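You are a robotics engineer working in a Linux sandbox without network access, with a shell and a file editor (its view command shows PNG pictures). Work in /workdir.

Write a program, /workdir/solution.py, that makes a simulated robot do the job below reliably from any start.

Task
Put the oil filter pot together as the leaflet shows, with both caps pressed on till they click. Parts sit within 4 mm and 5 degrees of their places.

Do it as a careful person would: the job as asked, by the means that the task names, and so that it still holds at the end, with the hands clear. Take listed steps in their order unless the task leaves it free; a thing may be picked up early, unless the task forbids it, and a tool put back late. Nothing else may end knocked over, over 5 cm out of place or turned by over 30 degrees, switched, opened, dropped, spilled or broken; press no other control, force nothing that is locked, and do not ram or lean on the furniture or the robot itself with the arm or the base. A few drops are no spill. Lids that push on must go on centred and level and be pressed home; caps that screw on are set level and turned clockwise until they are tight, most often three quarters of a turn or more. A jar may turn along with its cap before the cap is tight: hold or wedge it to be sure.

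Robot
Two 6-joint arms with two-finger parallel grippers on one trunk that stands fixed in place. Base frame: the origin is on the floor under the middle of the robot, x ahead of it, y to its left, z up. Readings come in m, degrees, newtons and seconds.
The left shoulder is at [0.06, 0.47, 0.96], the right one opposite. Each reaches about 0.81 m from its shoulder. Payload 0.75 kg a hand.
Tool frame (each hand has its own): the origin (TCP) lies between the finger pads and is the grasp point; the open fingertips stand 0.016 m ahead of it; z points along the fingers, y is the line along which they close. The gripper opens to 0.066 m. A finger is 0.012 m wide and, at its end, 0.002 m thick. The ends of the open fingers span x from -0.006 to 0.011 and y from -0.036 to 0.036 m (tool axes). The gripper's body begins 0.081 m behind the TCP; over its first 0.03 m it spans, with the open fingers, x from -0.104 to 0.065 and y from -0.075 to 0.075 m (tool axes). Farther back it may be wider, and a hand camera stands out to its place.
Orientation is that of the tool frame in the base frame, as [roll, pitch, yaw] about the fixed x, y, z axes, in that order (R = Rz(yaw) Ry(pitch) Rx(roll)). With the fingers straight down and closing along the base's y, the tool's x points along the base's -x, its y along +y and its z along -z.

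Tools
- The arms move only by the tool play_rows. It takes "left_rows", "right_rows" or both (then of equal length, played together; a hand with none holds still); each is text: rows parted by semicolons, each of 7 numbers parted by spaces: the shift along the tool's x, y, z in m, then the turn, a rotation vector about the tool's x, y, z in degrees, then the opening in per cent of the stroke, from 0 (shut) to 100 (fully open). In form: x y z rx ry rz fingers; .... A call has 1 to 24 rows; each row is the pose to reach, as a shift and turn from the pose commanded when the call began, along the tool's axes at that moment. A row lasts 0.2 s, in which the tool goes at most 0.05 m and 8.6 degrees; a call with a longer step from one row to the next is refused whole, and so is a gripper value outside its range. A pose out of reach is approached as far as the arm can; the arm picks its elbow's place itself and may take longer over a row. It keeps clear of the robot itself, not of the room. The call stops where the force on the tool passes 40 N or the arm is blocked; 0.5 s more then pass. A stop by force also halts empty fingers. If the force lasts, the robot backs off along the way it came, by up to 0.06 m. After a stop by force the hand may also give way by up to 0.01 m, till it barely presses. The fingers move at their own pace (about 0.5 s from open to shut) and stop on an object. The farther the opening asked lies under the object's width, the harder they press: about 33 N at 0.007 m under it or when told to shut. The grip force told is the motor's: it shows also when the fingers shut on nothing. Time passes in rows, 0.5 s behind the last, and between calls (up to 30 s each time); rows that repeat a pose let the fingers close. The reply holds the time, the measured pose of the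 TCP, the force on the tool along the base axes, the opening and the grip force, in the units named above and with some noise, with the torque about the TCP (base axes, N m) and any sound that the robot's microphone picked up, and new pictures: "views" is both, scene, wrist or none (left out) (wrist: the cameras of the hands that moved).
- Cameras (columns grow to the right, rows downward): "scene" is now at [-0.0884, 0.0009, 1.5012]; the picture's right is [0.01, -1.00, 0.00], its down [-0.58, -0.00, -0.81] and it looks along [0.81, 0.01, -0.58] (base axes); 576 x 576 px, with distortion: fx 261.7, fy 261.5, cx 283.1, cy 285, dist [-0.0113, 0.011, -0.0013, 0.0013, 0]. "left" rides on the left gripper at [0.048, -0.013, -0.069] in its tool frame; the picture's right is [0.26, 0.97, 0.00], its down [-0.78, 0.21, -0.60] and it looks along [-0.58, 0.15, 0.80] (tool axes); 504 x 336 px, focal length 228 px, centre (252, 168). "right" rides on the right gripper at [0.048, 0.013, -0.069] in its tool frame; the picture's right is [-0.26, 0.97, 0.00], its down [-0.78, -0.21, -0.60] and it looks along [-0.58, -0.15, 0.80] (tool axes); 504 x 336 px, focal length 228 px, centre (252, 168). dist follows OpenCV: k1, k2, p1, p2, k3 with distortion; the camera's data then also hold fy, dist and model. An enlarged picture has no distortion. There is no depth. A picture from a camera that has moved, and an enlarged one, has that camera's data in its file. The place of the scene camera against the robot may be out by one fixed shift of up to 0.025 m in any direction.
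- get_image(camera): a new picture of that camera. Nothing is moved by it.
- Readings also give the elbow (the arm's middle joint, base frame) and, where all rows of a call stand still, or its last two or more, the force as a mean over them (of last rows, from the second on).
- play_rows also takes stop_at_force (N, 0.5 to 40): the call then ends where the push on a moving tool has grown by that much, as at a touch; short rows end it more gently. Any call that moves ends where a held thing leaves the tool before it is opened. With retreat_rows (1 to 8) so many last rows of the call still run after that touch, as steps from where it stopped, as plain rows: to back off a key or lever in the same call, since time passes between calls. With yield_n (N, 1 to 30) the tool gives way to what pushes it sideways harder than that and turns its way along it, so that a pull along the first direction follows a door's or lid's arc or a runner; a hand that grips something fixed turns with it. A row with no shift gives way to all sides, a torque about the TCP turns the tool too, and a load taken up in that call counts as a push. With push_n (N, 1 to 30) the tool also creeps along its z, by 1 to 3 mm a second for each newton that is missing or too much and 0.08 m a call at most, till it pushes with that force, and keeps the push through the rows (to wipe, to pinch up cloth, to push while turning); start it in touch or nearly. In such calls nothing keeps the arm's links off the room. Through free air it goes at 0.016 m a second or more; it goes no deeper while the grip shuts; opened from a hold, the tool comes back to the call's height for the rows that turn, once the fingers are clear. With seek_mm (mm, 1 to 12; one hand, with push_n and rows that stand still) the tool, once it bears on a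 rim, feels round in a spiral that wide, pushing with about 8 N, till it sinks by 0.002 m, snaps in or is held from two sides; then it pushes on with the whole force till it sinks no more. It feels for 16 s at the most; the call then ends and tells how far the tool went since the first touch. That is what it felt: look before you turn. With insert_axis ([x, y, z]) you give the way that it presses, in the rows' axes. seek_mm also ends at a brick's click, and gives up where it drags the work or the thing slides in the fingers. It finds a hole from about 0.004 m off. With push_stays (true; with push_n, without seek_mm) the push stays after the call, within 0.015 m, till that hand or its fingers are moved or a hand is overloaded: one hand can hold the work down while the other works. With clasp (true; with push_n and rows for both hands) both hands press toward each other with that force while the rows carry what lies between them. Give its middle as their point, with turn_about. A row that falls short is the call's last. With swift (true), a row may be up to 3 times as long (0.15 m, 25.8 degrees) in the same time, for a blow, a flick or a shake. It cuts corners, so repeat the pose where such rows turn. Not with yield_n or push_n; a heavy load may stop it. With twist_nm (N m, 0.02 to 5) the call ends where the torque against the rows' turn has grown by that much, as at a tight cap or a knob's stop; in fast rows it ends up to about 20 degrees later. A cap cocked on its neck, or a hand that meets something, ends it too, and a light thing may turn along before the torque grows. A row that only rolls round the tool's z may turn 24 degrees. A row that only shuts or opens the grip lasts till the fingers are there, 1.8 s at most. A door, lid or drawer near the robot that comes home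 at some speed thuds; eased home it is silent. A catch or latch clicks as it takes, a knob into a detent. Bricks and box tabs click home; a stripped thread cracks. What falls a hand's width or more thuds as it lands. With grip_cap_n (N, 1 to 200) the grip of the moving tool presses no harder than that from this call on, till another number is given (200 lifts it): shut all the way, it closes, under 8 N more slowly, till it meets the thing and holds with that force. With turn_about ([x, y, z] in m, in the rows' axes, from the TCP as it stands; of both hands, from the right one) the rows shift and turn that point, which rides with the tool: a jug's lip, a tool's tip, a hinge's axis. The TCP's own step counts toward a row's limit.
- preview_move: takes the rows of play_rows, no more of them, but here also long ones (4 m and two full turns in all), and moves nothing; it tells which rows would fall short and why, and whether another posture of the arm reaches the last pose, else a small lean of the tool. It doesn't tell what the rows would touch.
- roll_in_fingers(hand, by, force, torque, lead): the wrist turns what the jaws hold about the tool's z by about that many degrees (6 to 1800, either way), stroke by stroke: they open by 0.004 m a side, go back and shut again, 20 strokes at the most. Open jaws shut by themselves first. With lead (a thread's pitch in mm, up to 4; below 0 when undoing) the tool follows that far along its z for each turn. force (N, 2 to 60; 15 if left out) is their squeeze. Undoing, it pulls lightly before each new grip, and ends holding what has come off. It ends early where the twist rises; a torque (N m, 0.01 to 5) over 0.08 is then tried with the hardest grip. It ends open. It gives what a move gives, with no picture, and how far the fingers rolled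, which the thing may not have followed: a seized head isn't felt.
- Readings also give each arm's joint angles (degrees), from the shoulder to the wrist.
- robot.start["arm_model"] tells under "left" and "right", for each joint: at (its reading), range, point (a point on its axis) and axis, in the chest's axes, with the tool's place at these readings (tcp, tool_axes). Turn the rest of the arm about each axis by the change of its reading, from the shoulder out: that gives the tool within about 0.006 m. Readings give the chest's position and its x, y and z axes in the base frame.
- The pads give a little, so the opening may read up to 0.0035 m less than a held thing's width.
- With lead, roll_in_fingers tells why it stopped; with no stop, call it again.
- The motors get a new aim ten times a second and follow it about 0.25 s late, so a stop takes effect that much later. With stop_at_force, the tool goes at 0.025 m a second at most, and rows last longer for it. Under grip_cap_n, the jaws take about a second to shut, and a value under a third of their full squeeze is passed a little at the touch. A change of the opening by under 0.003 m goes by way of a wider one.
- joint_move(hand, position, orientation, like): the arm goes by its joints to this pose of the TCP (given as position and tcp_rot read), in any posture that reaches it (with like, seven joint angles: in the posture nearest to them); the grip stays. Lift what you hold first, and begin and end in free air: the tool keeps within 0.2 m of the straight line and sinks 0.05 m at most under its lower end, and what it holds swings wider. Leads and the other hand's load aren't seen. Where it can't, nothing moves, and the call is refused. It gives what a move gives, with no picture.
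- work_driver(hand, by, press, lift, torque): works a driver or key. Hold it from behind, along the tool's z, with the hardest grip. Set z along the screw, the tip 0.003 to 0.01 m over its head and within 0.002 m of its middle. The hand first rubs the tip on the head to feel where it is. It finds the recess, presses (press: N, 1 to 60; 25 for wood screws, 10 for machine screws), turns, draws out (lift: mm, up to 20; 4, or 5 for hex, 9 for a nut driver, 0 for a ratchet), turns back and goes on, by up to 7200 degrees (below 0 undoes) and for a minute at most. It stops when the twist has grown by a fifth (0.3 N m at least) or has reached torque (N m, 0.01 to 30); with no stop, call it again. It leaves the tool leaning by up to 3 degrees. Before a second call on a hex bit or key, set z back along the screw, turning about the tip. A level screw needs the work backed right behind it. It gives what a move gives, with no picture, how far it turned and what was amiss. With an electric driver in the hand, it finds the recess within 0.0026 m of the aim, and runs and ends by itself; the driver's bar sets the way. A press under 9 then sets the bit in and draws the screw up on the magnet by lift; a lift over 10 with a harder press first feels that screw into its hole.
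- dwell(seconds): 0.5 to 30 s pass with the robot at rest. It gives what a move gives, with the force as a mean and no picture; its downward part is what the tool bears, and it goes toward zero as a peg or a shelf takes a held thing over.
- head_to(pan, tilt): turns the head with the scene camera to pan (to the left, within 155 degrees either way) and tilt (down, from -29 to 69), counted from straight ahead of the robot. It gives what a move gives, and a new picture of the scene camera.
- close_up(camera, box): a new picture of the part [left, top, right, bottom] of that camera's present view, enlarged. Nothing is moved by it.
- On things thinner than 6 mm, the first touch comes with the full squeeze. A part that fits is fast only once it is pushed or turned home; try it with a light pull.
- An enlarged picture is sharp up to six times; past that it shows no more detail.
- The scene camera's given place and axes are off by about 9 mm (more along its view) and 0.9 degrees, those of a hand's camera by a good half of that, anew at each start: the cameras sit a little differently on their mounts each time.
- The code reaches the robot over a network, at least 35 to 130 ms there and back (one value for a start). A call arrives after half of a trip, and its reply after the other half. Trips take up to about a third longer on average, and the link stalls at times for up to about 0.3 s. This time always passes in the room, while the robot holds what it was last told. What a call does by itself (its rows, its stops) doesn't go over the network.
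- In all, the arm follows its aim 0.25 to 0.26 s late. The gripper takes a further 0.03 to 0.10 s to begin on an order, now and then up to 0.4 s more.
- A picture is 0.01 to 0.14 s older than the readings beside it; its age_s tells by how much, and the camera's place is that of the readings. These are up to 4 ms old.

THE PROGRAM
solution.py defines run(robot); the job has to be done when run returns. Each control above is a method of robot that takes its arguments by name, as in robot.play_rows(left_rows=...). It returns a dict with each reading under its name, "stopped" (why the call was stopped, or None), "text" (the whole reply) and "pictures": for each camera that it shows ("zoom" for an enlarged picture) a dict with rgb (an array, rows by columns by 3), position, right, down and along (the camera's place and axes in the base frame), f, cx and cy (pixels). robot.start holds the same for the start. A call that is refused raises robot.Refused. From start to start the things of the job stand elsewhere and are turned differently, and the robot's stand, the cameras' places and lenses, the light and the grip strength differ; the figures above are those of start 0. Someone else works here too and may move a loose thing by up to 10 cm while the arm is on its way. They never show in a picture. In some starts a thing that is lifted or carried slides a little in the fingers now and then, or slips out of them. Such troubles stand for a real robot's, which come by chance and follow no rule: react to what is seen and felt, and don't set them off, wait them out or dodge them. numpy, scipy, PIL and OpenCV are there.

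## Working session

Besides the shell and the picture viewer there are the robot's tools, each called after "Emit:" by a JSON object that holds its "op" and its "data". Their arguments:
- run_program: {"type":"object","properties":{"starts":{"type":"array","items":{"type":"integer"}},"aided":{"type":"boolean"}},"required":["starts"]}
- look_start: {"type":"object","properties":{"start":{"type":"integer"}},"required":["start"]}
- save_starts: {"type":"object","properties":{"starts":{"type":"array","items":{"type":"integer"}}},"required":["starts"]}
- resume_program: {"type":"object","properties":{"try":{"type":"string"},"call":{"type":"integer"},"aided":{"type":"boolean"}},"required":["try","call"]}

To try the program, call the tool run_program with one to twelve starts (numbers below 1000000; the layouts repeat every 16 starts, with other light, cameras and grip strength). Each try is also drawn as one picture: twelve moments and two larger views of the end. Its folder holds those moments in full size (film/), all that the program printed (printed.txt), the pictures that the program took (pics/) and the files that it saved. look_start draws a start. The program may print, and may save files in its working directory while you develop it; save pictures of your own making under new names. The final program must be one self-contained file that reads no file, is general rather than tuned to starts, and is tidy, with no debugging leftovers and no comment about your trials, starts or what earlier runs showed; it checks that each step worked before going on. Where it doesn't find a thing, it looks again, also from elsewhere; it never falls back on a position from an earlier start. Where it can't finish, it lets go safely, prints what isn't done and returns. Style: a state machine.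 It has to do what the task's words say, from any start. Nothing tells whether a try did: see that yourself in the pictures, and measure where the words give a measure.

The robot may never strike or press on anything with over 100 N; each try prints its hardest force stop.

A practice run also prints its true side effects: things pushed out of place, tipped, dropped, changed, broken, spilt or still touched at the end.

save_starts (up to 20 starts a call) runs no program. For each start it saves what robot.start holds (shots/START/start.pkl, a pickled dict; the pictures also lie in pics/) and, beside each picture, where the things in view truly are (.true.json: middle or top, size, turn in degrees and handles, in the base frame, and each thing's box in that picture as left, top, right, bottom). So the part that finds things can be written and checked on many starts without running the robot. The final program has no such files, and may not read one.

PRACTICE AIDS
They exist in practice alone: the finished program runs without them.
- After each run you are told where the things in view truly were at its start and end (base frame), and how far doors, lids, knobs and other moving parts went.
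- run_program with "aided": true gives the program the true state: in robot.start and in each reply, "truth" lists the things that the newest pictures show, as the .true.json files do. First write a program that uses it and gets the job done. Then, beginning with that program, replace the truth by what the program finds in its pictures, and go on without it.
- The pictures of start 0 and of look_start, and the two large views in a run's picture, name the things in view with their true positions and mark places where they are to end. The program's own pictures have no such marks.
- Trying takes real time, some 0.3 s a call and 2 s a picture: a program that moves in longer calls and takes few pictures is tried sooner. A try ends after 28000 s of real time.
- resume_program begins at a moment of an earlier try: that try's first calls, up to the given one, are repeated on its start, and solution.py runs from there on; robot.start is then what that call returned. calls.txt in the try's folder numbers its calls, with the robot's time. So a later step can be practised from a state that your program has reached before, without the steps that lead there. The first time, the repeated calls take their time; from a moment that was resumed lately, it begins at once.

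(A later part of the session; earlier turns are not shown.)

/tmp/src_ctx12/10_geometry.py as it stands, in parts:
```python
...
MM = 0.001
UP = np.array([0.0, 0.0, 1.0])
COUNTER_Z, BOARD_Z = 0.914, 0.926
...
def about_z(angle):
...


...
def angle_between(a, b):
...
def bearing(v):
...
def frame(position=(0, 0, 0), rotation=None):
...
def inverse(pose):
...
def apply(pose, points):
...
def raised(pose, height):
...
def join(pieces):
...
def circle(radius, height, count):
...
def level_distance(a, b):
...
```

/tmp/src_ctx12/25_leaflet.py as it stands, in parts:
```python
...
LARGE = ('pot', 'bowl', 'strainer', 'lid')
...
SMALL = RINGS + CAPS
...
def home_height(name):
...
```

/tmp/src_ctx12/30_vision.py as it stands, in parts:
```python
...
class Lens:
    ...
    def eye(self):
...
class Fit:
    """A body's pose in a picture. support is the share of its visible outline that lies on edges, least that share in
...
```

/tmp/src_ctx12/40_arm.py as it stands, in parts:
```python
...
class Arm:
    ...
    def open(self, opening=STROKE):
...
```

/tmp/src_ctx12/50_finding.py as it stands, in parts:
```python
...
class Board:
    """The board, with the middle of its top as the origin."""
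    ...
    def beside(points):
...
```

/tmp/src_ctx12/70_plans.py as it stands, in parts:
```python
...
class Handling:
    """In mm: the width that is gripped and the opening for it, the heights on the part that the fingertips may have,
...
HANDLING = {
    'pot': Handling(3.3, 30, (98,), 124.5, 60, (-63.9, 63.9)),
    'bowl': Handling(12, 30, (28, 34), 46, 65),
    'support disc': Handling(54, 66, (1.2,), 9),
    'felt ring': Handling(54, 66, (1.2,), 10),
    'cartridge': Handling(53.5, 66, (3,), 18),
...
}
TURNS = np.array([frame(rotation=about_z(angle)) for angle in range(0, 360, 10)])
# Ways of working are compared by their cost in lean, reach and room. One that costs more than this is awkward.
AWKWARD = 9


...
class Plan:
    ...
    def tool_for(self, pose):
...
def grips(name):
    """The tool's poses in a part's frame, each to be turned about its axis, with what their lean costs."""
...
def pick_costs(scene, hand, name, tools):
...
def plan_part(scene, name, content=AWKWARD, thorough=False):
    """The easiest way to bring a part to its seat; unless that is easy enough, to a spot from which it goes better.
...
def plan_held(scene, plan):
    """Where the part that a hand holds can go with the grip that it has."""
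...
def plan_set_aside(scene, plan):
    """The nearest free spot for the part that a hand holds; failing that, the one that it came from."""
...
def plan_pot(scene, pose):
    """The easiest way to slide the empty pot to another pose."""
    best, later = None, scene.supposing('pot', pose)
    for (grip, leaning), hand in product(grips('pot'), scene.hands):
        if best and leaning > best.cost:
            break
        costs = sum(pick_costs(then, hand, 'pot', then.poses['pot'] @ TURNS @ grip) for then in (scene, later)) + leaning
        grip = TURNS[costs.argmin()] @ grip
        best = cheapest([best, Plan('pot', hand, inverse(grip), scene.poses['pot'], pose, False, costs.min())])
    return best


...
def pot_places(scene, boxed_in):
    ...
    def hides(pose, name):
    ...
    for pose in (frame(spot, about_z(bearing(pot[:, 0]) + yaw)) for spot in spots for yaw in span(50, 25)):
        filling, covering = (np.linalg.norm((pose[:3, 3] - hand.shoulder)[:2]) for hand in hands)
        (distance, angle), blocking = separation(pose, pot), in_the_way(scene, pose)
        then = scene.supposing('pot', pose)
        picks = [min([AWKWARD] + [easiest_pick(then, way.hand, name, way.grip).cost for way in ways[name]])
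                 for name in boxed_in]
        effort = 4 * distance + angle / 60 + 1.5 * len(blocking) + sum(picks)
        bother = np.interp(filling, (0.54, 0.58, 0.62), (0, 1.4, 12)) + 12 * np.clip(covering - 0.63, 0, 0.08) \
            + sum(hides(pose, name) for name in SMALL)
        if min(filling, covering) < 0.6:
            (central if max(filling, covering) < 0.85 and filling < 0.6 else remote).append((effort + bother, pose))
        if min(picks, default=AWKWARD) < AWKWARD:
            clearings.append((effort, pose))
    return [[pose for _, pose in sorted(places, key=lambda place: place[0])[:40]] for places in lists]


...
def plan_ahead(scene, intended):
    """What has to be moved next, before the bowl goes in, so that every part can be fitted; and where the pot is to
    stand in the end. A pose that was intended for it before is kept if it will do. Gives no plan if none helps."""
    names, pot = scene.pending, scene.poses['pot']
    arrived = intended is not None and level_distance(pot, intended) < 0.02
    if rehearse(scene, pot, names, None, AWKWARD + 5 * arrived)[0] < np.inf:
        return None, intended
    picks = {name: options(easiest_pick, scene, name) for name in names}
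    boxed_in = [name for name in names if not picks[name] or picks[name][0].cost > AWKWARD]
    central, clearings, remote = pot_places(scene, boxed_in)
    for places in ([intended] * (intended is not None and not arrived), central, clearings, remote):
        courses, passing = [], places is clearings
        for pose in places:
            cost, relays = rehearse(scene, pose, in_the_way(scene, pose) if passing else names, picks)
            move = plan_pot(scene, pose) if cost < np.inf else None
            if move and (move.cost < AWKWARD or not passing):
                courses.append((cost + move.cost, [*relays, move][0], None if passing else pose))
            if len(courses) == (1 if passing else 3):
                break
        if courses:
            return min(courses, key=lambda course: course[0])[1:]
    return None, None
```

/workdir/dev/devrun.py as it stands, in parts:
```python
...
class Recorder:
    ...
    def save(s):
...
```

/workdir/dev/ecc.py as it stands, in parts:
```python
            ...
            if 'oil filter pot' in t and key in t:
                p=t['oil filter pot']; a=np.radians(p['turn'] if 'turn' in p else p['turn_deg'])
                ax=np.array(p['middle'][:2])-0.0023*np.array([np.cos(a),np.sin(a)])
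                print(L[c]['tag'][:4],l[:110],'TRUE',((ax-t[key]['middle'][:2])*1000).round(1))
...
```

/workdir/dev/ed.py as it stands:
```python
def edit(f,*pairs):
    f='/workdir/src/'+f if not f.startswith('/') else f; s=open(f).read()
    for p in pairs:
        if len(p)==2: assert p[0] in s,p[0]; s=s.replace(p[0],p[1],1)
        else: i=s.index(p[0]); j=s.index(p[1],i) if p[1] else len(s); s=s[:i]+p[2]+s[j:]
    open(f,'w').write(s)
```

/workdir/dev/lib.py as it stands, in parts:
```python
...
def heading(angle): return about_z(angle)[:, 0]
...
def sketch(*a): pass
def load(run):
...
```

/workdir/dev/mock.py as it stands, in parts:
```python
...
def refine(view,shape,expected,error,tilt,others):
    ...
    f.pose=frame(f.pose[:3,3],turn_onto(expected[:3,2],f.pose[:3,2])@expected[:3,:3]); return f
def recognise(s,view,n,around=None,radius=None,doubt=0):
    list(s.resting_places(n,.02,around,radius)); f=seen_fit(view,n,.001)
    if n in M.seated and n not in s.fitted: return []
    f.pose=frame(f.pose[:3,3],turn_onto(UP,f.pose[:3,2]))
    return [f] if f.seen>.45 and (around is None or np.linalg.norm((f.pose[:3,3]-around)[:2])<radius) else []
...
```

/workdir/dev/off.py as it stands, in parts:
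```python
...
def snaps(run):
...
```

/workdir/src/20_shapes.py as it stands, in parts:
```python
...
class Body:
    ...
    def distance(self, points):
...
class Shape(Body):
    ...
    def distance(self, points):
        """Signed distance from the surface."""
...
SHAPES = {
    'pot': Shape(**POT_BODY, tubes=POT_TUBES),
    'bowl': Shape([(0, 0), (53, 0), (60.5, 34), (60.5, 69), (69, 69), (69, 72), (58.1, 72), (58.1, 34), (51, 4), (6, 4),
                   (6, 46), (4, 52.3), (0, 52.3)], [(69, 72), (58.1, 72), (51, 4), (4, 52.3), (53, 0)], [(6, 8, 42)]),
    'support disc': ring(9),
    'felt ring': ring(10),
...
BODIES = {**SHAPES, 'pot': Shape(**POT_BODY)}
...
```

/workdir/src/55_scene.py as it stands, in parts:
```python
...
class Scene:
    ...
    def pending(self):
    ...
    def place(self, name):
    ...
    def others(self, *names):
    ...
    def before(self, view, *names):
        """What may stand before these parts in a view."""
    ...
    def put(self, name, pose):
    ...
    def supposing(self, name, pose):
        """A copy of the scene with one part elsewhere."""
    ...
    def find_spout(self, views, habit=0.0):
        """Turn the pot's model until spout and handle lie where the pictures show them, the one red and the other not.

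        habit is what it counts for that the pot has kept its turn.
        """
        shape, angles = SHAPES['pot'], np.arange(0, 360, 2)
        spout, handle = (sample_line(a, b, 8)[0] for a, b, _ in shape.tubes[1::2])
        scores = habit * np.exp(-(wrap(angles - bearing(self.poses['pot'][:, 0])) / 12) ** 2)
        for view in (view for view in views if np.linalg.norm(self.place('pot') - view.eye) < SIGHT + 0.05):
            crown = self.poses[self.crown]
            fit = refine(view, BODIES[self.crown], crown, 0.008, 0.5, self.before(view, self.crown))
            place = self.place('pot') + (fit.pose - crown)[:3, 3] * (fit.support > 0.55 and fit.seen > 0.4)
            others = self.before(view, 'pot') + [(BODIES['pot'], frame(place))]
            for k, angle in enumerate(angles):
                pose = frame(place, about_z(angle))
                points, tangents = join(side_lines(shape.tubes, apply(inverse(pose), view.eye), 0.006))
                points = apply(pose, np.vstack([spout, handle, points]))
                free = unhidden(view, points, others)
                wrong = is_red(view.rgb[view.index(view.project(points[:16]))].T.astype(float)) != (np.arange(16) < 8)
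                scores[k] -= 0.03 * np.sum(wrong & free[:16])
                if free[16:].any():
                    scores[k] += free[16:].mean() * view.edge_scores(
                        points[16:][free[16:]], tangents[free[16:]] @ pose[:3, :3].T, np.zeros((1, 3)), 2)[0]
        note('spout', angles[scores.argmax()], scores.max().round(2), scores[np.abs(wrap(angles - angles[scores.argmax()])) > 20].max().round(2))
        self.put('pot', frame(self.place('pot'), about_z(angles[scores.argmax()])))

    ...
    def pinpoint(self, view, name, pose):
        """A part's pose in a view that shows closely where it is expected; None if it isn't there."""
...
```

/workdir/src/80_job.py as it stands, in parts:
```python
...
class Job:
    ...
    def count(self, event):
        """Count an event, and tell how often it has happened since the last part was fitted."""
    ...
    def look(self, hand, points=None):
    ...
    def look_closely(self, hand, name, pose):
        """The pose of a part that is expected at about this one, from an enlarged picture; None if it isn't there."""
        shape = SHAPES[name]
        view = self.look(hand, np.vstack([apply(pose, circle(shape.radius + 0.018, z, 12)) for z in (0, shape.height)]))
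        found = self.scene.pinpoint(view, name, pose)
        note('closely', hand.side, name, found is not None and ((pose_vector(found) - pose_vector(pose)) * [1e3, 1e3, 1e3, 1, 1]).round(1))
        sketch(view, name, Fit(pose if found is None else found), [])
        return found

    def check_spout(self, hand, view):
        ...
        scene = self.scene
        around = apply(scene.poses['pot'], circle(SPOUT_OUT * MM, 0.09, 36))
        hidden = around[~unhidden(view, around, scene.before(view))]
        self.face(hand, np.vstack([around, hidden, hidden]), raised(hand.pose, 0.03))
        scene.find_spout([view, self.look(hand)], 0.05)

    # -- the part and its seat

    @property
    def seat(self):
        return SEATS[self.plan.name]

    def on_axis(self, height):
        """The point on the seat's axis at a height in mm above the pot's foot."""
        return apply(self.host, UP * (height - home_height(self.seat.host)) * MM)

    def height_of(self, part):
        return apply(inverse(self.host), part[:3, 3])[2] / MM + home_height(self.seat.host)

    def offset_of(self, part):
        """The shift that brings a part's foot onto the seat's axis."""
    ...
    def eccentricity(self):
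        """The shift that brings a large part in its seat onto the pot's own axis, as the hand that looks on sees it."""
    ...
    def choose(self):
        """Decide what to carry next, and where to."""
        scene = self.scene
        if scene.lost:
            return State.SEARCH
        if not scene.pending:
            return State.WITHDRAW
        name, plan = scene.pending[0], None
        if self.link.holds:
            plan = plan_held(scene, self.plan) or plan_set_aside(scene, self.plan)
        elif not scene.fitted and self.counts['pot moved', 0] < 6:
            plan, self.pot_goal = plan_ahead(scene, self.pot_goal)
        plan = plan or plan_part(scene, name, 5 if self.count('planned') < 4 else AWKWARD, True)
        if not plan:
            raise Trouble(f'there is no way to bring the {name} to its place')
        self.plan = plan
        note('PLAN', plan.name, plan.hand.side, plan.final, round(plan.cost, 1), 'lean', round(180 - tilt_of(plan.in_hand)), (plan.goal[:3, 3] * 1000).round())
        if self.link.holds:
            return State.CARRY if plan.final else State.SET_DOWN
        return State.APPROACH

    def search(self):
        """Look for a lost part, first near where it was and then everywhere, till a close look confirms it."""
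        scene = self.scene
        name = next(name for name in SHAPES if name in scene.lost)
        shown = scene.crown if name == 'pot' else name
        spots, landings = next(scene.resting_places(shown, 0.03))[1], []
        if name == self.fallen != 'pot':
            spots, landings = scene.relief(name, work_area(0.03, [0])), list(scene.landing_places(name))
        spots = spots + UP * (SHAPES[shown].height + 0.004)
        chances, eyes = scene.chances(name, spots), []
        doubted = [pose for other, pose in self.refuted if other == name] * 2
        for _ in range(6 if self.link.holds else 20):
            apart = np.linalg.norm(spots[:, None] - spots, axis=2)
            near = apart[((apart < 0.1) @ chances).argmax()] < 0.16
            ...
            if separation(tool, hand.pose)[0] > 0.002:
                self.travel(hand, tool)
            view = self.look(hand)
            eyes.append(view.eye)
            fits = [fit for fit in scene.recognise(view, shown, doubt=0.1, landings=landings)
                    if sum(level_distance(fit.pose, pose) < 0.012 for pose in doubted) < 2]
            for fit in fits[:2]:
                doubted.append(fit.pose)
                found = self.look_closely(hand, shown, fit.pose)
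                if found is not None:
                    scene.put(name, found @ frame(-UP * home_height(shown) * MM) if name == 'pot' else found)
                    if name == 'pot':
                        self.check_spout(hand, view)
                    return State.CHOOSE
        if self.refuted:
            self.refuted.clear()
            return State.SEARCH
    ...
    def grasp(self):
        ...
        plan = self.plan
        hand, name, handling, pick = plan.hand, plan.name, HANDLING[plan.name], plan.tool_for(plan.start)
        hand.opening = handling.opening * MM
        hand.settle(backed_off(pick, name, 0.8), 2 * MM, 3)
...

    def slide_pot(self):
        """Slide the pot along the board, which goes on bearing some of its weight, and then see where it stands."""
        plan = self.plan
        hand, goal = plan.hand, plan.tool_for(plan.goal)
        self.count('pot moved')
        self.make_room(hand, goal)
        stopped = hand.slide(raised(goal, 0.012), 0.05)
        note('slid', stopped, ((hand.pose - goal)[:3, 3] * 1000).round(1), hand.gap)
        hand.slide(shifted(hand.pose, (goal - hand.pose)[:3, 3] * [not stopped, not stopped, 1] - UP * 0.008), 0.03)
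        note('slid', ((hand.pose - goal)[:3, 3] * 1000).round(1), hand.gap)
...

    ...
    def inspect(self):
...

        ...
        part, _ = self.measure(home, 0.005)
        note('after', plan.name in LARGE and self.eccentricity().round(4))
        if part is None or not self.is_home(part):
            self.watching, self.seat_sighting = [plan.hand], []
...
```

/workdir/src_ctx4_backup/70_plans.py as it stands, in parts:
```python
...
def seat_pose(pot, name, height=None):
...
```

```bash
cd /workdir/dev && export OMP_NUM_THREADS=1 OPENBLAS_NUM_THREADS=1 && sed -i "s/p\['turn'\] if 'turn' in p else p\['turn_deg'\]/p['yaw']/; s/'middle'/'centre'/g; s/ax=np.array(p\['centre'\]\[:2\])-0.0023/ax=np.array(p['centre'][:2])-0.0023/" ecc.py && python3 ecc.py 038
```

```text
## 038_start33
INSP 65 ECC bowl [-0.9  0.5 -0.8] [(0.77, 0.74, 0.96), (0.7, 0.5, 0.94)] [-0.43 -0.52  0.74] TRUE [-0.1  2.1]
CENT 167 ECC strainer [ 0.3 -0.3 -0. ] [(0.79, 0.75, 0.8), (0.63, 0.49, 0.44)] [-0.12  0.7   0.7 ] TRUE [0.9 0.1]
INSP 173 ECC strainer [ 0.2 -0.2  0. ] [(0.88, 0.86, 0.95), (0.76, 0.67, 0.42)] [-0.12  0.7   0.7 ] TRUE [0.9 0.1]
CENT 223 ECC lid [ 0.2 -0.9 -0. ] [(0.73, 0.64, 0.88), (0.6, 0.44, 0.31)] [-0.13  0.7   0.7 ] TRUE [-0.1 -0.9]
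INSP 229 ECC lid [-0.2 -1.5 -0. ] [(0.71, 0.65, 0.98), (0.82, 0.8, 0.31)] [-0.13  0.7   0.7 ] TRUE [-0.1 -0.9]
## 038_start34
INSP 48 ECC bowl [-0.8  0.3 -0.7] [(0.77, 0.74, 0.95), (0.76, 0.59, 0.89)] [-0.42 -0.51  0.75] TRUE [0.  1.3]
## 038_start36
INSP 48 ECC bowl [-1.6 -1.  -0.7] [(0.71, 0.64, 1.0), (0.73, 0.61, 1.0)] [-0.19 -0.81  0.56] TRUE [-1.   1.3]
CENT 217 ECC strainer [-2.3  1.4 -0.1] [(0.84, 0.8, 0.85), (0.76, 0.73, 0.44)] [-0.31 -0.76  0.56] TRUE [-2.   2.3]
CENT 219 ECC strainer [ 0.8  0.7 -0. ] [(0.84, 0.82, 0.86), (0.76, 0.73, 0.44)] [-0.31 -0.76  0.57] TRUE [1.  2.3]
INSP 225 ECC strainer [ 0.7  1.  -0. ] [(0.84, 0.83, 1.0), (0.75, 0.74, 0.44)] [-0.31 -0.76  0.57] TRUE [1.  2.3]
CENT 253 ECC lid [1.5 1.5 0. ] [(0.74, 0.71, 0.86), (0.86, 0.83, 0.43)] [-0.33  0.67  0.67] TRUE [1.  2.3]
CENT 255 ECC lid [1.4 1.6 0. ] [(0.75, 0.73, 0.86), (0.86, 0.84, 0.43)] [-0.33  0.67  0.67] TRUE [1.  2.3]
CENT 257 ECC lid [ 0.3  0.3 -0. ] [(0.75, 0.73, 0.87), (0.85, 0.81, 0.43)] [-0.33  0.67  0.67] TRUE [-0.   1.3]
INSP 263 ECC lid [0.3 0.9 0. ] [(0.72, 0.65, 1.0), (0.84, 0.79, 0.48)] [-0.31  0.68  0.66] TRUE [-0.   1.3]
## 038_start37
INSP 67 ECC bowl [-2.6 -0.5 -0.7] [(0.72, 0.69, 0.94), (0.74, 0.55, 0.94)] [-0.43 -0.51  0.74] TRUE [-1.9  0.3]
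CENT 175 ECC strainer [ 0.3  0.9 -0.3] [(0.81, 0.73, 0.79), (0.98, 0.97, 0.51)] [-0.12  0.71  0.69] TRUE [0.1 0.3]
INSP 181 ECC strainer [-0.3  0.6 -0.3] [(0.89, 0.87, 0.95), (0.99, 0.98, 0.5)] [-0.12  0.71  0.69] TRUE [0.1 0.3]
CENT 207 ECC lid [-0.7  1.5 -0.3] [(0.64, 0.54, 0.87), (0.99, 0.99, 0.47)] [-0.14  0.72  0.68] TRUE [-0.9  0.3]
CENT 209 ECC lid [-0.2  1.7 -0.3] [(0.6, 0.52, 0.86), (0.99, 0.98, 0.47)] [-0.14  0.72  0.68] TRUE [-0.9  0.3]
CENT 211 ECC lid [-0.5  0.4 -0.3] [(0.78, 0.75, 0.88), (0.99, 0.99, 0.47)] [-0.14  0.72  0.68] TRUE [-0.9 -0.7]
INSP 217 ECC lid [-0.7  0.4 -0.3] [(0.78, 0.76, 0.98), (0.99, 0.99, 0.47)] [-0.13  0.72  0.68] TRUE [-0.9 -0.7]
## 038_start40
INSP 70 ECC bowl [-2.   0.6  0.1] [(0.7, 0.66, 0.91), (0.82, 0.72, 0.92)] [-0.52 -0.33  0.79] TRUE [-1.   1.1]
CENT 175 ECC strainer [-0.6  1.1 -0.6] [(0.88, 0.86, 0.82), (0.92, 0.92, 0.48)] [-0.13  0.82  0.55] TRUE [-0.   1.1]
CENT 177 ECC strainer [ 0.3  0.8 -0.6] [(0.9, 0.88, 0.82), (0.93, 0.93, 0.48)] [-0.13  0.82  0.55] TRUE [-0.   0.1]
INSP 183 ECC strainer [-0.   0.6 -0.5] [(0.92, 0.9, 1.0), (0.91, 0.9, 0.48)] [-0.13  0.82  0.55] TRUE [-0.   1.1]
CENT 203 ECC lid [-0.4  0.6 -0.2] [(0.75, 0.69, 0.88), (0.98, 0.97, 0.47)] [-0.13  0.72  0.68] TRUE [-0.   0.1]
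INSP 209 ECC lid [-0.7  0.2 -0.2] [(0.73, 0.69, 0.98), (0.96, 0.94, 0.49)] [-0.12  0.73  0.68] TRUE [-0.   0.1]
```

```bash
cd /workdir/dev && export OMP_NUM_THREADS=1 OPENBLAS_NUM_THREADS=1 && python3 - <<'P'
from ed import edit
edit('80_job.py', ("""        note('after', plan.name in LARGE and self.eccentricity().round(4))
""", ""))
P
cat > moves.py <<'P'
from off import *
import os
def note(*a): pass
n=0
for d in sorted(glob.glob('/workdir/runs/0[123]*')):
    run=d.split('/')[-1]
    if not os.path.exists(d+'/snaps.pkl'): continue
    S=_pickle.load(open(d+'/snaps.pkl','rb'))
    if not S or S[0][0]>0: continue
    n+=1; last={}; prev=None; out=[]
    for s in S:
        try: D=_pickle.loads(s[2])
        except Exception as e: break
        P=D['scene']['poses']; F=D['scene']['fitted']
        if prev and prev[1] in('APPROACH','SEARCH'):
            for k,p in P.items():
                if k in last and k not in F and level_distance(p,last[k])>.02 and not dropped and k!='pot' and k not in lost0:
                    out.append('%s %s -> %s (%.0f mm) pot %s at %d'%(k,(last[k][:3,3]*1000).round(),(p[:3,3]*1000).round(),1000*level_distance(p,last[k]),(P['pot'][:2,3]*1000).round(),s[0]))
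        if s[1]=='RECOVER': dropped=True
        if s[1] in('GRASP','CALIBRATE'): dropped=False
        if s[1]=='CALIBRATE': lost0=set()
        if prev and prev[1]=='SURVEY': lost0=set(D['scene']['lost'])
        if s[1]=='GRASP': lost0=set()
        last=dict(P); prev=s
    print(run,'; '.join(out))
print(n)
P
python3 moves.py
```

```text
Traceback (most recent call last):
  File "/workdir/dev/moves.py", line 8, in <module>
    S=_pickle.load(open(d+'/snaps.pkl','rb'))
      ^^^^^^^
NameError: name '_pickle' is not defined. Did you mean: 'pickle'? Or did you forget to import '_pickle'?
```

```bash
cd /workdir/dev && export OMP_NUM_THREADS=1 OPENBLAS_NUM_THREADS=1 && sed -i 's/_pickle/pickle/g' moves.py && python3 moves.py
```

```text
Traceback (most recent call last):
  File "/workdir/dev/moves.py", line 14, in <module>
    P=D['scene']['poses']; F=D['scene']['fitted']
                             ~~~~~~~~~~^^^^^^^^^^
KeyError: 'fitted'
```

```bash
cd /workdir/dev && export OMP_NUM_THREADS=1 OPENBLAS_NUM_THREADS=1 && sed -i "s/F=D\['scene'\]\['fitted'\]/F=D['scene'].get('fitted',[])/; s/set(D\['scene'\]\['lost'\])/set(D['scene'].get('lost',[]))/" moves.py && python3 moves.py
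```

```text
013_start11 
017_start11 bowl [345. 522. 926.] -> [391. 484. 926.] (59 mm) pot [407. 111.] at 36
019_start1 
020_start1 
021_start1 
022_start0 
023_start13 
024_start4 strainer [ 405. -143.  926.] -> [ 460. -143.  927.] (56 mm) pot [469.  74.] at 157
025_start15 support disc [469. 426. 926.] -> [439. 344. 928.] (87 mm) pot [410. 203.] at 82
025_start2 
026_start5 
026_start6 
026_start7 bowl [564. 395. 926.] -> [524. 405. 926.] (42 mm) pot [480.  57.] at 51; cartridge [ 478.   57. 1004.] -> [428. 466. 925.] (412 mm) pot [479.  57.] at 158
027_start12 
027_start23 
027_start8 
028_start16 
028_start19 clamp cap [450. 439. 926.] -> [387. 490. 929.] (81 mm) pot [455. 117.] at 111
028_start26 
028_start29 cartridge [539. 376. 924.] -> [501. 415. 923.] (54 mm) pot [495. 180.] at 172
029_start25 cartridge [307.  88. 924.] -> [329.  26. 922.] (66 mm) pot [352. 216.] at 110
029_start27 
029_start30 bowl [497. 378. 926.] -> [451. 344. 926.] (57 mm) pot [398.  26.] at 47
029_start45 
030_start41 
030_start43 
031_start17 lid [ 440. -402.  926.] -> [ 431. -316.  924.] (87 mm) pot [412.  44.] at 175
031_start18 
031_start20 cartridge [460. 256. 926.] -> [493. 311. 925.] (64 mm) pot [470.  71.] at 100
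031_start21 strainer [ 450. -182.  926.] -> [ 478. -120.  927.] (68 mm) pot [417.  58.] at 152
032_start17 
032_start18 
032_start21 bowl [464. 455. 926.] -> [436. 418. 926.] (47 mm) pot [423.  83.] at 48
032_start43 lid [350. -72. 926.] -> [ 351. -150.  923.] (78 mm) pot [408. 106.] at 213
036_start22 
036_start24 
036_start28 
036_start31 
036_start32 
036_start35 
036_start39 
036_start42 
038_start33 clamp cap [531. 211. 925.] -> [458. 174. 929.] (82 mm) pot [403.  67.] at 127
038_start34 clamp cap [505. 111. 922.] -> [521.  35. 913.] (78 mm) pot [405.  69.] at 112
038_start36 clamp cap [399. -10. 926.] -> [440. -49. 926.] (56 mm) pot [471.  68.] at 158
038_start37 
038_start40 
47
```

```bash
cd /workdir/dev && export OMP_NUM_THREADS=1 OPENBLAS_NUM_THREADS=1 && cat > boxed.py <<'P'
# how often a moved part can't be brought to its place
from off import *
import off,lib,pickle,sys
def note(*a): pass
lib.note=note; off.note=note
def scenes(runs):
    for run in runs:
        L,S,snap=snaps(run); seen=set()
        for i,s in enumerate(S):
            if s[1]=='APPROACH':
                job=snap(i); n=job.plan.name
                if n!='pot' and n==job.scene.pending[0] and n not in seen: seen.add(n); yield run,job,n
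def displaced(scene,n,rng,gap=.008):
    for _ in range(300):
        p=scene.place(n)+heading(rng.uniform(0,360))*rng.uniform(.04,.095); sh=SHAPES[n]
        loc=apply(inverse(scene.board),p); out=Board.beside(loc[None])[0]
        if loc[0]<-.13+sh.radius or loc[0]>.175-sh.radius: continue
        if out<-.5*sh.radius: z=BOARD_Z
        elif out>sh.foot_radius: z=COUNTER_Z
        else: continue
        P=frame((*p[:2],z)); skin=apply(P,sh.skin)
        if all(o.distance(apply(inverse(q),skin)).min()>gap and level_distance(q,P)>sh.radius for o,q in scene.others(n)): return P
if __name__=='__main__':
    rng=np.random.default_rng(int(sys.argv[1])); bad=[]; tot={}
    for run,job,n in scenes(sys.argv[2:]):
        for k in range(6):
            P=displaced(job.scene,n,rng)
            if P is None: continue
            sc=job.scene.supposing(n,P); plan=plan_part(sc,n)
            c=plan.cost if plan else 99; t=tot.setdefault(n,[0,0,0]); t[0]+=1; t[1]+=c==99; t[2]+=(c>9+7*(plan is not None and not plan.final))and c<99
            if c==99 or c>9+7*(not plan.final):
                print(run,n,(P[:3,3]*1000).round(),'pot',(sc.place('pot')[:2]*1000).round(),round(bearing(sc.poses['pot'][:,0])),round(c,1),plan and plan.final,flush=True); bad.append((run,n,P,c))
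    print(tot); pickle.dump(bad,open('/tmp/bad%s.pkl'%sys.argv[1],'wb'))
P
(timeout 560 python3 boxed.py 1 036_start22 036_start24 036_start28 036_start31 036_start32 036_start35 036_start39 036_start42 > /tmp/b1.txt 2>&1 &) ; timeout 560 python3 boxed.py 2 038_start33 038_start34 038_start36 038_start37 038_start40 032_start18 032_start43 029_start25 028_start29 029_start30 > /tmp/b2.txt 2>&1; sleep 5; cat /tmp/b1.txt /tmp/b2.txt
```

```text
036_start31 clamp cap [505. 157. 926.] pot [411. 233.] 88 99 None
036_start32 felt ring [541. 298. 926.] pot [453. 232.] 70 11.2 True
036_start32 felt ring [623. 210. 914.] pot [453. 232.] 70 10.7 True
036_start32 clamp cap [569. 141. 926.] pot [452. 231.] 70 99 None
036_start32 spout cap [433. 132. 926.] pot [452. 231.] 70 99 None
036_start32 spout cap [442. 129. 926.] pot [452. 231.] 70 16.5 False
038_start33 spout cap [515.  95. 926.] pot [410.  69.] 68 9.4 True
038_start34 clamp cap [541.  75. 914.] pot [405.  69.] 88 99 None
038_start34 clamp cap [530.  42. 914.] pot [405.  69.] 88 17.8 False
038_start34 clamp cap [537.  24. 914.] pot [405.  69.] 88 99 None
038_start34 clamp cap [543.  55. 914.] pot [405.  69.] 88 99 None
038_start40 support disc [389. 115. 926.] pot [415.  11.] 114 10.7 True
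038_start40 support disc [373. 114. 926.] pot [415.  11.] 114 10.9 True
029_start25 support disc [360. 333. 926.] pot [352. 216.] 80 9.6 True
{'bowl': [60, 0, 0], 'support disc': [54, 0, 3], 'felt ring': [54, 0, 0], 'cartridge': [54, 0, 0], 'clamp cap': [54, 3, 1], 'strainer': [48, 0, 0], 'lid': [42, 0, 0], 'spout cap': [42, 0, 1]}
```

```bash
cd /workdir/dev && export OMP_NUM_THREADS=1 OPENBLAS_NUM_THREADS=1 && tail -3 /tmp/b1.txt; python3 - <<'P'
from lib import *
L=load('038_start33'); 
for c,e in enumerate(L):
    if e['tag'] in('SLIDE_POT',) or (e['tag']=='GRASP' and c<40): print(c,e['tag'],e['r']['left_position'],e['r']['left_ft_force'],e['r']['left_finger_gap'],e['r'].get('heard'))
ims=[]
for c,e in enumerate(L[:45]):
    for k,p in e['r']['pictures'].items():
        if c>25: print(c,k,e['tag'])
P
ls ../runs/038_start33/pics | head -40
```

```text
036_start42 spout cap [625.  34. 914.] pot [459.  64.] 114 99 None
036_start42 spout cap [606.  53. 914.] pot [459.  64.] 114 99 None
{'bowl': [48, 0, 0], 'support disc': [48, 0, 0], 'felt ring': [48, 0, 2], 'cartridge': [48, 0, 0], 'clamp cap': [48, 2, 0], 'strainer': [48, 0, 0], 'lid': [48, 0, 0], 'spout cap': [48, 4, 2]}
28 GRASP [0.3946, 0.021, 1.0858] [5.1, -6.0, 3.3] 0.03 None
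29 GRASP [0.3929, 0.0198, 1.0864] [0.7, -2.4, -1.4] 0.03 None
30 GRASP [0.3931, 0.0155, 1.0724] [5.5, -5.8, 1.9] 0.03 None
31 GRASP [0.3938, 0.0077, 1.0449] [-2.4, 2.0, -0.3] 0.03 None
32 GRASP [0.3937, 0.0077, 1.0419] [-1.1, 2.5, -0.6] 0.03 None
33 GRASP [0.3946, 0.0081, 1.0417] [2.0, -0.4, 2.4] 0.0033 None
34 SLIDE_POT [0.3464, 0.0855, 1.0421] [6.1, -6.2, -4.5] 0.003 None
35 SLIDE_POT [0.3455, 0.0849, 1.0401] [-1.1, 2.3, 2.7] 0.003 None
36 SLIDE_POT [0.3448, 0.0842, 1.0401] [0.6, 0.1, 0.2] 0.03 None
37 SLIDE_POT [0.347, 0.0959, 1.0983] [0.7, 0.2, -2.1] 0.03 None
27 zoom APPROACH
39 left SEARCH
40 zoom SEARCH
42 left SEARCH
44 zoom APPROACH
000_left.json
000_left.png
000_right.json
000_right.png
000_scene.json
000_scene.png
002_left.json
002_left.png
003_zoom.json
003_zoom.png
006_right.json
006_right.png
007_zoom.json
007_zoom.png
009_left.json
009_left.png
012_left.json
012_left.png
014_left.json
014_left.png
018_left.json
018_left.png
020_left.json
020_left.png
023_right.json
023_right.png
025_right.json
025_right.png
028_right.json
028_right.png
030_right.json
030_right.png
033_zoom.json
033_zoom.png
048_left.json
048_left.png
049_zoom.json
049_zoom.png
051_left.json
051_left.png
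```

```bash
cd /workdir/dev && export OMP_NUM_THREADS=1 OPENBLAS_NUM_THREADS=1 && cat /tmp/b1.txt; python3 - <<'P'
from lib import *
ims=[]
for run,cs in (('038_start33',(21,23,27,39)),('038_start40',(28,38))):
    L=load(run)
    for c in range(len(L)):
        if L[c]['r']['pictures'] and c in range(19,42) and len(ims)<12:
            p=list(L[c]['r']['pictures'].values())[0]; im=p['rgb'] if 'rgb' in p else cv2.imdecode(p['png'],1); ims.append(cv2.resize(im,(504,336)))
ims=ims[:9]
Image.fromarray(np.vstack([np.hstack(ims[i:i+3]) for i in (0,3,6)])).save('/tmp/a.png') if 'Image' in globals() else cv2.imwrite('/tmp/a.png',np.vstack([np.hstack(ims[i:i+3]) for i in (0,3,6)])[...,::-1])
P
```

```text
036_start31 clamp cap [505. 157. 926.] pot [411. 233.] 88 99 None
036_start32 felt ring [541. 298. 926.] pot [453. 232.] 70 11.2 True
036_start32 felt ring [623. 210. 914.] pot [453. 232.] 70 10.7 True
036_start32 clamp cap [569. 141. 926.] pot [452. 231.] 70 99 None
036_start32 spout cap [433. 132. 926.] pot [452. 231.] 70 99 None
036_start32 spout cap [442. 129. 926.] pot [452. 231.] 70 16.5 False
036_start42 spout cap [647.  43. 914.] pot [459.  64.] 114 99 None
036_start42 spout cap [631.  65. 914.] pot [459.  64.] 114 11.5 True
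036_start42 spout cap [625.  34. 914.] pot [459.  64.] 114 99 None
036_start42 spout cap [606.  53. 914.] pot [459.  64.] 114 99 None
{'bowl': [48, 0, 0], 'support disc': [48, 0, 0], 'felt ring': [48, 0, 2], 'cartridge': [48, 0, 0], 'clamp cap': [48, 2, 0], 'strainer': [48, 0, 0], 'lid': [48, 0, 0], 'spout cap': [48, 4, 2]}
```

View /tmp/a.png

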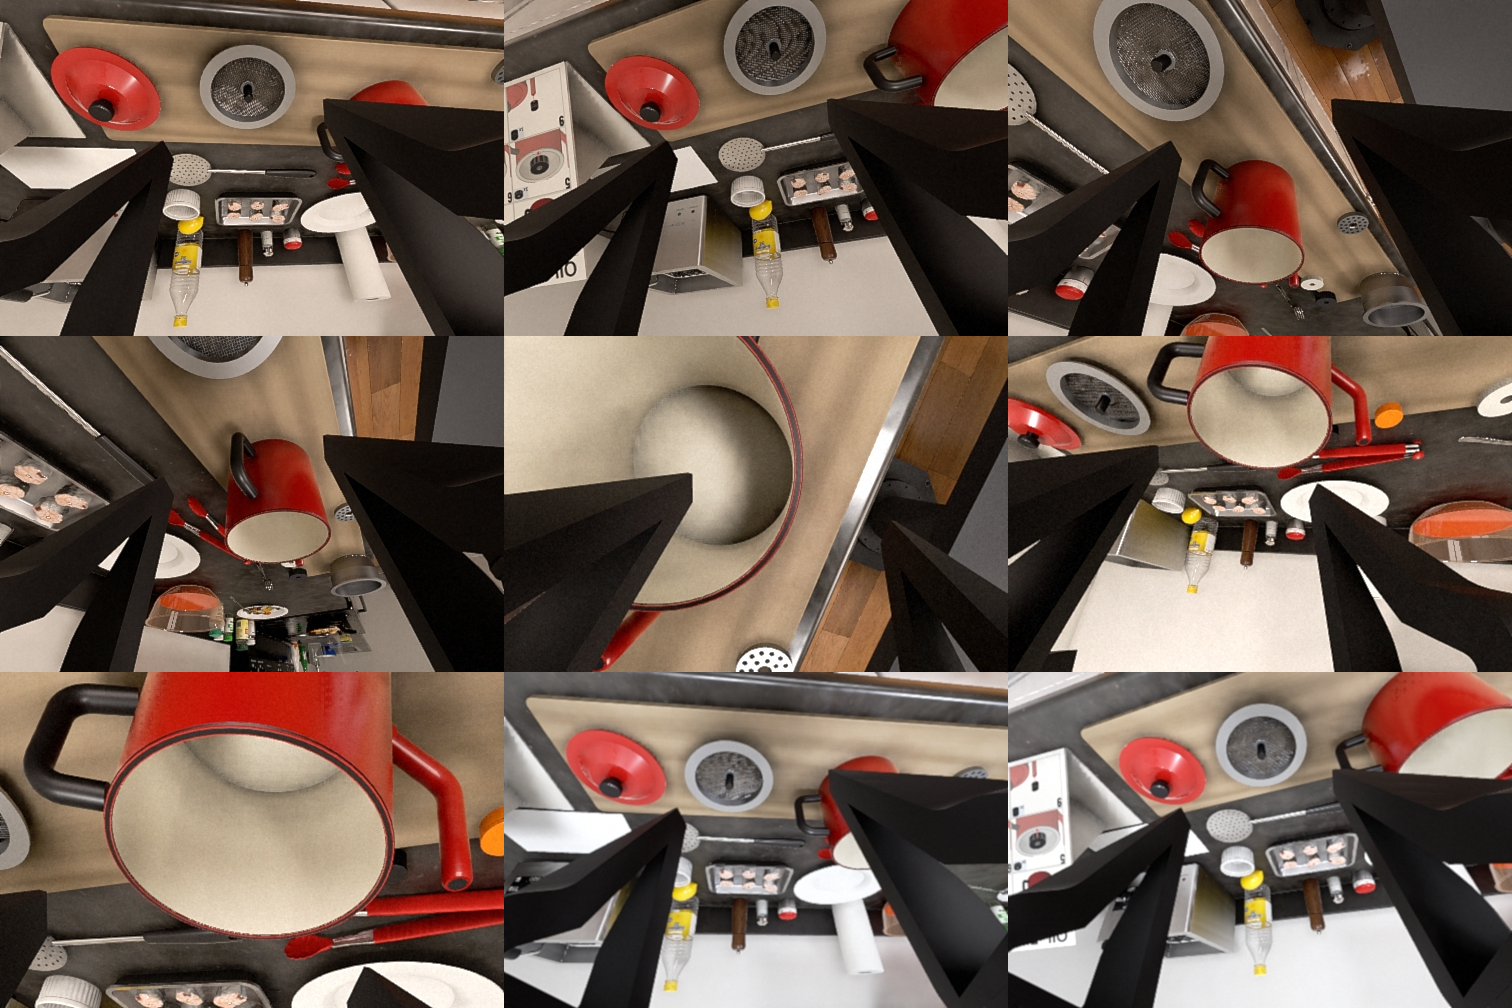

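```bash
cd /workdir/dev && export OMP_NUM_THREADS=1 OPENBLAS_NUM_THREADS=1 && python3 - <<'P'
from ed import edit
edit('70_plans.py', ("""    'pot': Handling(3.3, 30, (98,), 124.5, 60, (-63.9, 63.9)),
""", """    'pot': Handling(3.3, 30, (98,), 124.5, 60, (-63.9, 63.9)),
    'handle': Handling(13.2, 30, (89,), 107, 60),
"""), ("""TURNS = np.array([frame(rotation=about_z(angle)) for angle in range(0, 360, 10)])
""", """TURNS = np.array([frame(rotation=about_z(angle)) for angle in range(0, 360, 10)])
HANDLE_TURNS = frame((-0.1, 0, 0)) @ TURNS[::18]
"""), ("""    \"\"\"The easiest way to slide the empty pot to another pose.\"\"\"
    best, later = None, scene.supposing('pot', pose)
    for (grip, leaning), hand in product(grips('pot'), scene.hands):
        if best and leaning > best.cost:
            break
        costs = sum(pick_costs(then, hand, 'pot', then.poses['pot'] @ TURNS @ grip) for then in (scene, later)) + leaning
        grip = TURNS[costs.argmin()] @ grip
""", """    \"\"\"The easiest way to slide the pot to another pose: by its rim while it is empty, else by its handle.\"\"\"
    best, later = None, scene.supposing('pot', pose)
    held, turns = ('handle', HANDLE_TURNS) if scene.fitted else ('pot', TURNS)
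    for (grip, leaning), hand in product(grips(held), scene.hands):
        if best and leaning > best.cost:
            break
        costs = sum(pick_costs(then, hand, 'pot', then.poses['pot'] @ turns @ grip) for then in (scene, later)) + leaning
        grip = turns[costs.argmin()] @ grip
"""), ("""            + sum(hides(pose, name) for name in SMALL)
""", """            + sum(hides(pose, name) for name in scene.pending if name in SMALL)
"""), ("""    \"\"\"What has to be moved next, before the bowl goes in, so that every part can be fitted; and where the pot is to
    stand in the end. A pose that was intended for it before is kept if it will do. Gives no plan if none helps.\"\"\"
""", """    \"\"\"What has to be moved next so that every part can be fitted, and where the pot is to stand in the end.

    A pose that was intended for it before is kept if it will do. Gives no plan if none is needed or none helps.
    \"\"\"
"""))
edit('80_job.py', ("""        shape = SHAPES[name]
        view = self.look(hand, np.vstack([apply(pose, circle(shape.radius + 0.018, z, 12)) for z in (0, shape.height)]))
        found = self.scene.pinpoint(view, name, pose)
""", """        name, above = self.scene.token(name)
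        shape, pose = SHAPES[name], pose @ above
        view = self.look(hand, np.vstack([apply(pose, circle(shape.radius + 0.018, z, 12)) for z in (0, shape.height)]))
        found = self.scene.pinpoint(view, name, pose)
"""), ("""        sketch(view, name, Fit(pose if found is None else found), [])
        return found
""", """        sketch(view, name, Fit(pose if found is None else found), [])
        return None if found is None else found @ inverse(above)
"""), ("""        shown = scene.crown if name == 'pot' else name
""", """        shown, above = scene.token(name)
"""), ("""                found = self.look_closely(hand, shown, fit.pose)
                if found is not None:
                    scene.put(name, found @ frame(-UP * home_height(shown) * MM) if name == 'pot' else found)
""", """                found = self.look_closely(hand, name, fit.pose @ inverse(above))
                if found is not None:
                    scene.put(name, found)
"""), ("""        name, plan = scene.pending[0], None
        if self.link.holds:
            plan = plan_held(scene, self.plan) or plan_set_aside(scene, self.plan)
        elif not scene.fitted and self.counts['pot moved', 0] < 6:
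            plan, self.pot_goal = plan_ahead(scene, self.pot_goal)
        plan = plan or plan_part(scene, name, 5 if self.count('planned') < 4 else AWKWARD, True)
""", """        name = scene.pending[0]
        if self.link.holds:
            plan = plan_held(scene, self.plan) or plan_set_aside(scene, self.plan)
        else:
            plan = plan_part(scene, name, 5 if self.count('planned') < 4 else AWKWARD, True)
            if not (scene.fitted and plan and plan.cost < DESPERATE) and self.counts['pot moved', len(scene.fitted)] < 6:
                first, self.pot_goal = plan_ahead(scene, self.pot_goal)
                plan = first or plan
"""), ("""        hand, name, handling, pick = plan.hand, plan.name, HANDLING[plan.name], plan.tool_for(plan.start)
""", """        hand, name, pick = plan.hand, plan.name, plan.tool_for(plan.start)
        handling = HANDLING['handle' if name == 'pot' and self.scene.fitted else name]
"""), ("""        \"\"\"Slide the pot along the board, which goes on bearing some of its weight, and then see where it stands.\"\"\"
        plan = self.plan
        hand, goal = plan.hand, plan.tool_for(plan.goal)
""", """        \"\"\"Slide the pot along the board and then see where it stands. By its rim, the hand takes some of its weight.\"\"\"
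        plan = self.plan
        hand, goal, lift = plan.hand, plan.tool_for(plan.goal), 0 if self.scene.fitted else 0.012
"""), ("raised(goal, 0.012), 0.05)", "raised(goal, lift), 0.05)"), ("- UP * 0.008), 0.03)", "- UP * lift * 2 / 3), 0.03)"))
edit('70_plans.py', ("""# Ways of working are compared by their cost in lean, reach and room. One that costs more than this is awkward.
AWKWARD = 9
""", """# Ways of working are compared by their cost in lean, reach and room. These costs mark an awkward and a desperate one.
AWKWARD, DESPERATE = 9, 16
"""))
edit('55_scene.py', ("""    @property
    def crown(self):
        \"\"\"The uppermost large part of the pot as it stands.\"\"\"
        return [name for name in ['pot', *self.fitted] if name in LARGE][-1]
""", """    def token(self, name):
        \"\"\"The part by which a part is seen, and its pose on that one. For the pot it is the uppermost large part in it.\"\"\"
        crown = [part for part in self.fitted if part in LARGE and name == 'pot'][-1:]
        return (crown[0], seat_pose(np.eye(4), crown[0])) if crown else (name, np.eye(4))
"""), ("""            crown = self.poses[self.crown]
            fit = refine(view, BODIES[self.crown], crown, 0.008, 0.5, self.before(view, self.crown))
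            place = self.place('pot') + (fit.pose - crown)[:3, 3] * (fit.support > 0.55 and fit.seen > 0.4)
""", """            fit = refine(view, BODIES[crown], self.poses[crown], 0.008, 0.5, self.before(view, crown))
            place = self.place('pot') + (fit.pose[:3, 3] - self.place(crown)) * (fit.support > 0.55 and fit.seen > 0.4)
"""), ("""        shape, angles = SHAPES['pot'], np.arange(0, 360, 2)
""", """        shape, crown, angles = SHAPES['pot'], self.token('pot')[0], np.arange(0, 360, 2)
"""))
P
grep -n crown ../src/*.py; sed -i 's/def recognise(s,view,n,around=None,radius=None,doubt=0):/def recognise(s,view,n,around=None,radius=None,doubt=0,landings=()):/' mock.py; cat > boxed2.py <<'P'
from boxed import *
cases=pickle.load(open('/tmp/bad%s.pkl'%sys.argv[1],'rb'))
for run,n,P,c in cases:
    if c<DESPERATE: continue
    job=[j for r,j,m in scenes([run]) if m==n][0]; sc=job.scene.supposing(n,P); goal=job.pot_goal; out=[]
    for step in range(8):
        t=time.time(); plan=plan_part(sc,n,5,True)
        if not(plan and plan.cost<DESPERATE): first,goal=plan_ahead(sc,goal); plan=first or plan
        if not plan: out.append('NONE %.0fs'%(time.time()-t)); break
        out.append('%s %s %.1f/%.0f %s %.0f (%.0fs)'%(plan.name,plan.hand.side[0],plan.cost,180-angle_between(plan.in_hand[:3,2],UP),(plan.goal[:2,3]*1000).round(),bearing(plan.goal[:,0]),time.time()-t))
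        if plan.final: break
        sc=sc.supposing(plan.name,plan.goal)
    print(run,n,(P[:3,3]*1000).round(),'pot',(job.scene.place('pot')[:2]*1000).round(),round(bearing(job.scene.poses['pot'][:,0])),'=>',' | '.join(out),flush=True)
P
(python3 boxed2.py 1 > /tmp/b1.txt 2>&1 &); python3 boxed2.py 2; sleep 20; cat /tmp/b1.txt
```

```text
../src/55_scene.py:22:        crown = [part for part in self.fitted if part in LARGE and name == 'pot'][-1:]
../src/55_scene.py:23:        return (crown[0], seat_pose(np.eye(4), crown[0])) if crown else (name, np.eye(4))
../src/55_scene.py:101:        shape, crown, angles = SHAPES['pot'], self.token('pot')[0], np.arange(0, 360, 2)
../src/55_scene.py:105:            fit = refine(view, BODIES[crown], self.poses[crown], 0.008, 0.5, self.before(view, crown))
../src/55_scene.py:106:            place = self.place('pot') + (fit.pose[:3, 3] - self.place(crown)) * (fit.support > 0.55 and fit.seen > 0.4)
038_start34 clamp cap [541.  75. 914.] pot [405.  69.] 88 => pot r 1.5/25 [355.  19.] 63 (9s) | clamp cap l 2.5/20 [355.  19.] -97 (0s)
038_start34 clamp cap [530.  42. 914.] pot [405.  69.] 88 => pot r 2.7/35 [356. 169.] 88 (14s) | clamp cap l 2.2/25 [356. 169.] -152 (1s)
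038_start34 clamp cap [537.  24. 914.] pot [405.  69.] 88 => pot r 1.5/25 [355. 119.] 88 (11s) | clamp cap l 3.1/30 [355. 119.] -152 (1s)
038_start34 clamp cap [543.  55. 914.] pot [405.  69.] 88 => pot r 1.5/25 [355. 119.] 88 (10s) | clamp cap l 2.7/25 [355. 119.] -152 (1s)
036_start31 clamp cap [505. 157. 926.] pot [411. 233.] 88 => pot l 0.5/5 [414. 283.] 38 (14s) | clamp cap l 1.3/5 [414. 283.] 38 (1s)
036_start32 clamp cap [569. 141. 926.] pot [452. 231.] 70 => pot l 0.7/10 [446. 281.] 95 (18s) | clamp cap l 1.4/20 [446. 281.] 95 (0s)
036_start32 spout cap [433. 132. 926.] pot [452. 231.] 70 => pot l 2.7/0 [446. 281.] 20 (10s) | spout cap l 0.7/10 [545. 317.] 10 (0s)
036_start32 spout cap [442. 129. 926.] pot [452. 231.] 70 => spout cap r 16.5/50 [407.   9.] 0 (2s) | spout cap l 1.7/10 [488. 330.] 70 (1s)
```

```bash
cd /workdir && cat /tmp/b1.txt | tail -4; dev/mk.sh -r 038_start34 112:CHOOSE
```

```text
036_start31 clamp cap [505. 157. 926.] pot [411. 233.] 88 => pot l 0.5/5 [414. 283.] 38 (14s) | clamp cap l 1.3/5 [414. 283.] 38 (1s)
036_start32 clamp cap [569. 141. 926.] pot [452. 231.] 70 => pot l 0.7/10 [446. 281.] 95 (18s) | clamp cap l 1.4/20 [446. 281.] 95 (0s)
036_start32 spout cap [433. 132. 926.] pot [452. 231.] 70 => pot l 2.7/0 [446. 281.] 20 (10s) | spout cap l 0.7/10 [545. 317.] 10 (0s)
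036_start32 spout cap [442. 129. 926.] pot [452. 231.] 70 => spout cap r 16.5/50 [407.   9.] 0 (2s) | spout cap l 1.7/10 [488. 330.] 70 (1s)resume (112, 'CHOOSE')
```

Emit:
{"op": "resume_program", "data": {"try": "038_start34", "call": 112, "aided": true}}

```text
start 34: the program ran to its end; ended at 489 s after 152 calls; force stops 0; side effects: none; picture: runs/039_start34/film.png
truly, at the start (base frame, m): oil filter pot middle [0.408, 0.077, 0.988], turned -90.0 degrees; filter bowl middle [0.345, 0.488, 0.962], turned 150.0 degrees; support disc middle [0.506, 0.425, 0.927], turned -116.0 degrees; felt filter ring middle [0.44, 0.319, 0.931], turned 169.0 degrees; charcoal cartridge middle [0.345, 0.345, 0.935], turned -90.0 degrees; mesh strainer middle [0.392, -0.138, 0.941], turned -90.0 degrees; oil pot lid middle [0.39, -0.31, 0.951], turned -90.0 degrees; spout cap middle [0.482, 0.254, 0.935], turned 104.0 degrees; oil pot leaflet middle [0.412, -0.664, 1.047], turned -93.0 degrees; oil pot board middle [0.393, 0.08, 0.92], turned -90.0 degrees; sheet of paper towel middle [0.605, -0.51, 0.914], its own corners [[0.53, -0.37, 0.914], [0.53, -0.65, 0.914], [0.68, -0.65, 0.914], [0.68, -0.37, 0.915]], 100% lying open; tongs middle [0.6, 0.195, 0.929], turned -86.0 degrees; fork middle [0.595, 0.475, 0.925], turned 78.0 degrees; utensil drawer middle [0.477, 0.332, 0.772], slid to 0.0 (shut 0.0, open 0.38); deep fryer heat dial middle [0.698, -0.615, 1.004], turned to 270.0 degrees (shut 270.0, open 0.0)
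truly, at the end (base frame, m): oil filter pot middle [0.363, 0.169, 0.988], turned -101.0 degrees; filter bowl middle [0.362, 0.171, 1.018], turned 67.0 degrees; charcoal cartridge middle [0.362, 0.171, 1.014], turned 176.0 degrees; mesh strainer middle [0.363, 0.17, 1.055], turned -170.0 degrees; oil pot lid middle [0.363, 0.172, 1.075], turned -140.0 degrees; clamp cap middle [0.362, 0.171, 1.031], turned 137.0 degrees; spout cap middle [0.384, 0.273, 1.038], turned 143.0 degrees
truly, parts that move: utensil drawer slides from 0 (shut) to 380 (open) mm: 0 at the start, 0 to 0 on the way, 0 at the end; deep fryer heat dial turns from 270 (shut) to 0 (open) degrees: 270 at the start, 270 to 270 on the way, 270 at the end; middle drawer slides from 0 (shut) to 380 (open) mm: 0 at the start, 0 to 0 on the way, 0 at the end; narrow drawer slides from 0 (shut) to 380 (open) mm: 0 at the start, 0 to 0 on the way, 0 at the end
Done: all parts are in place, and both caps have clicked.
```

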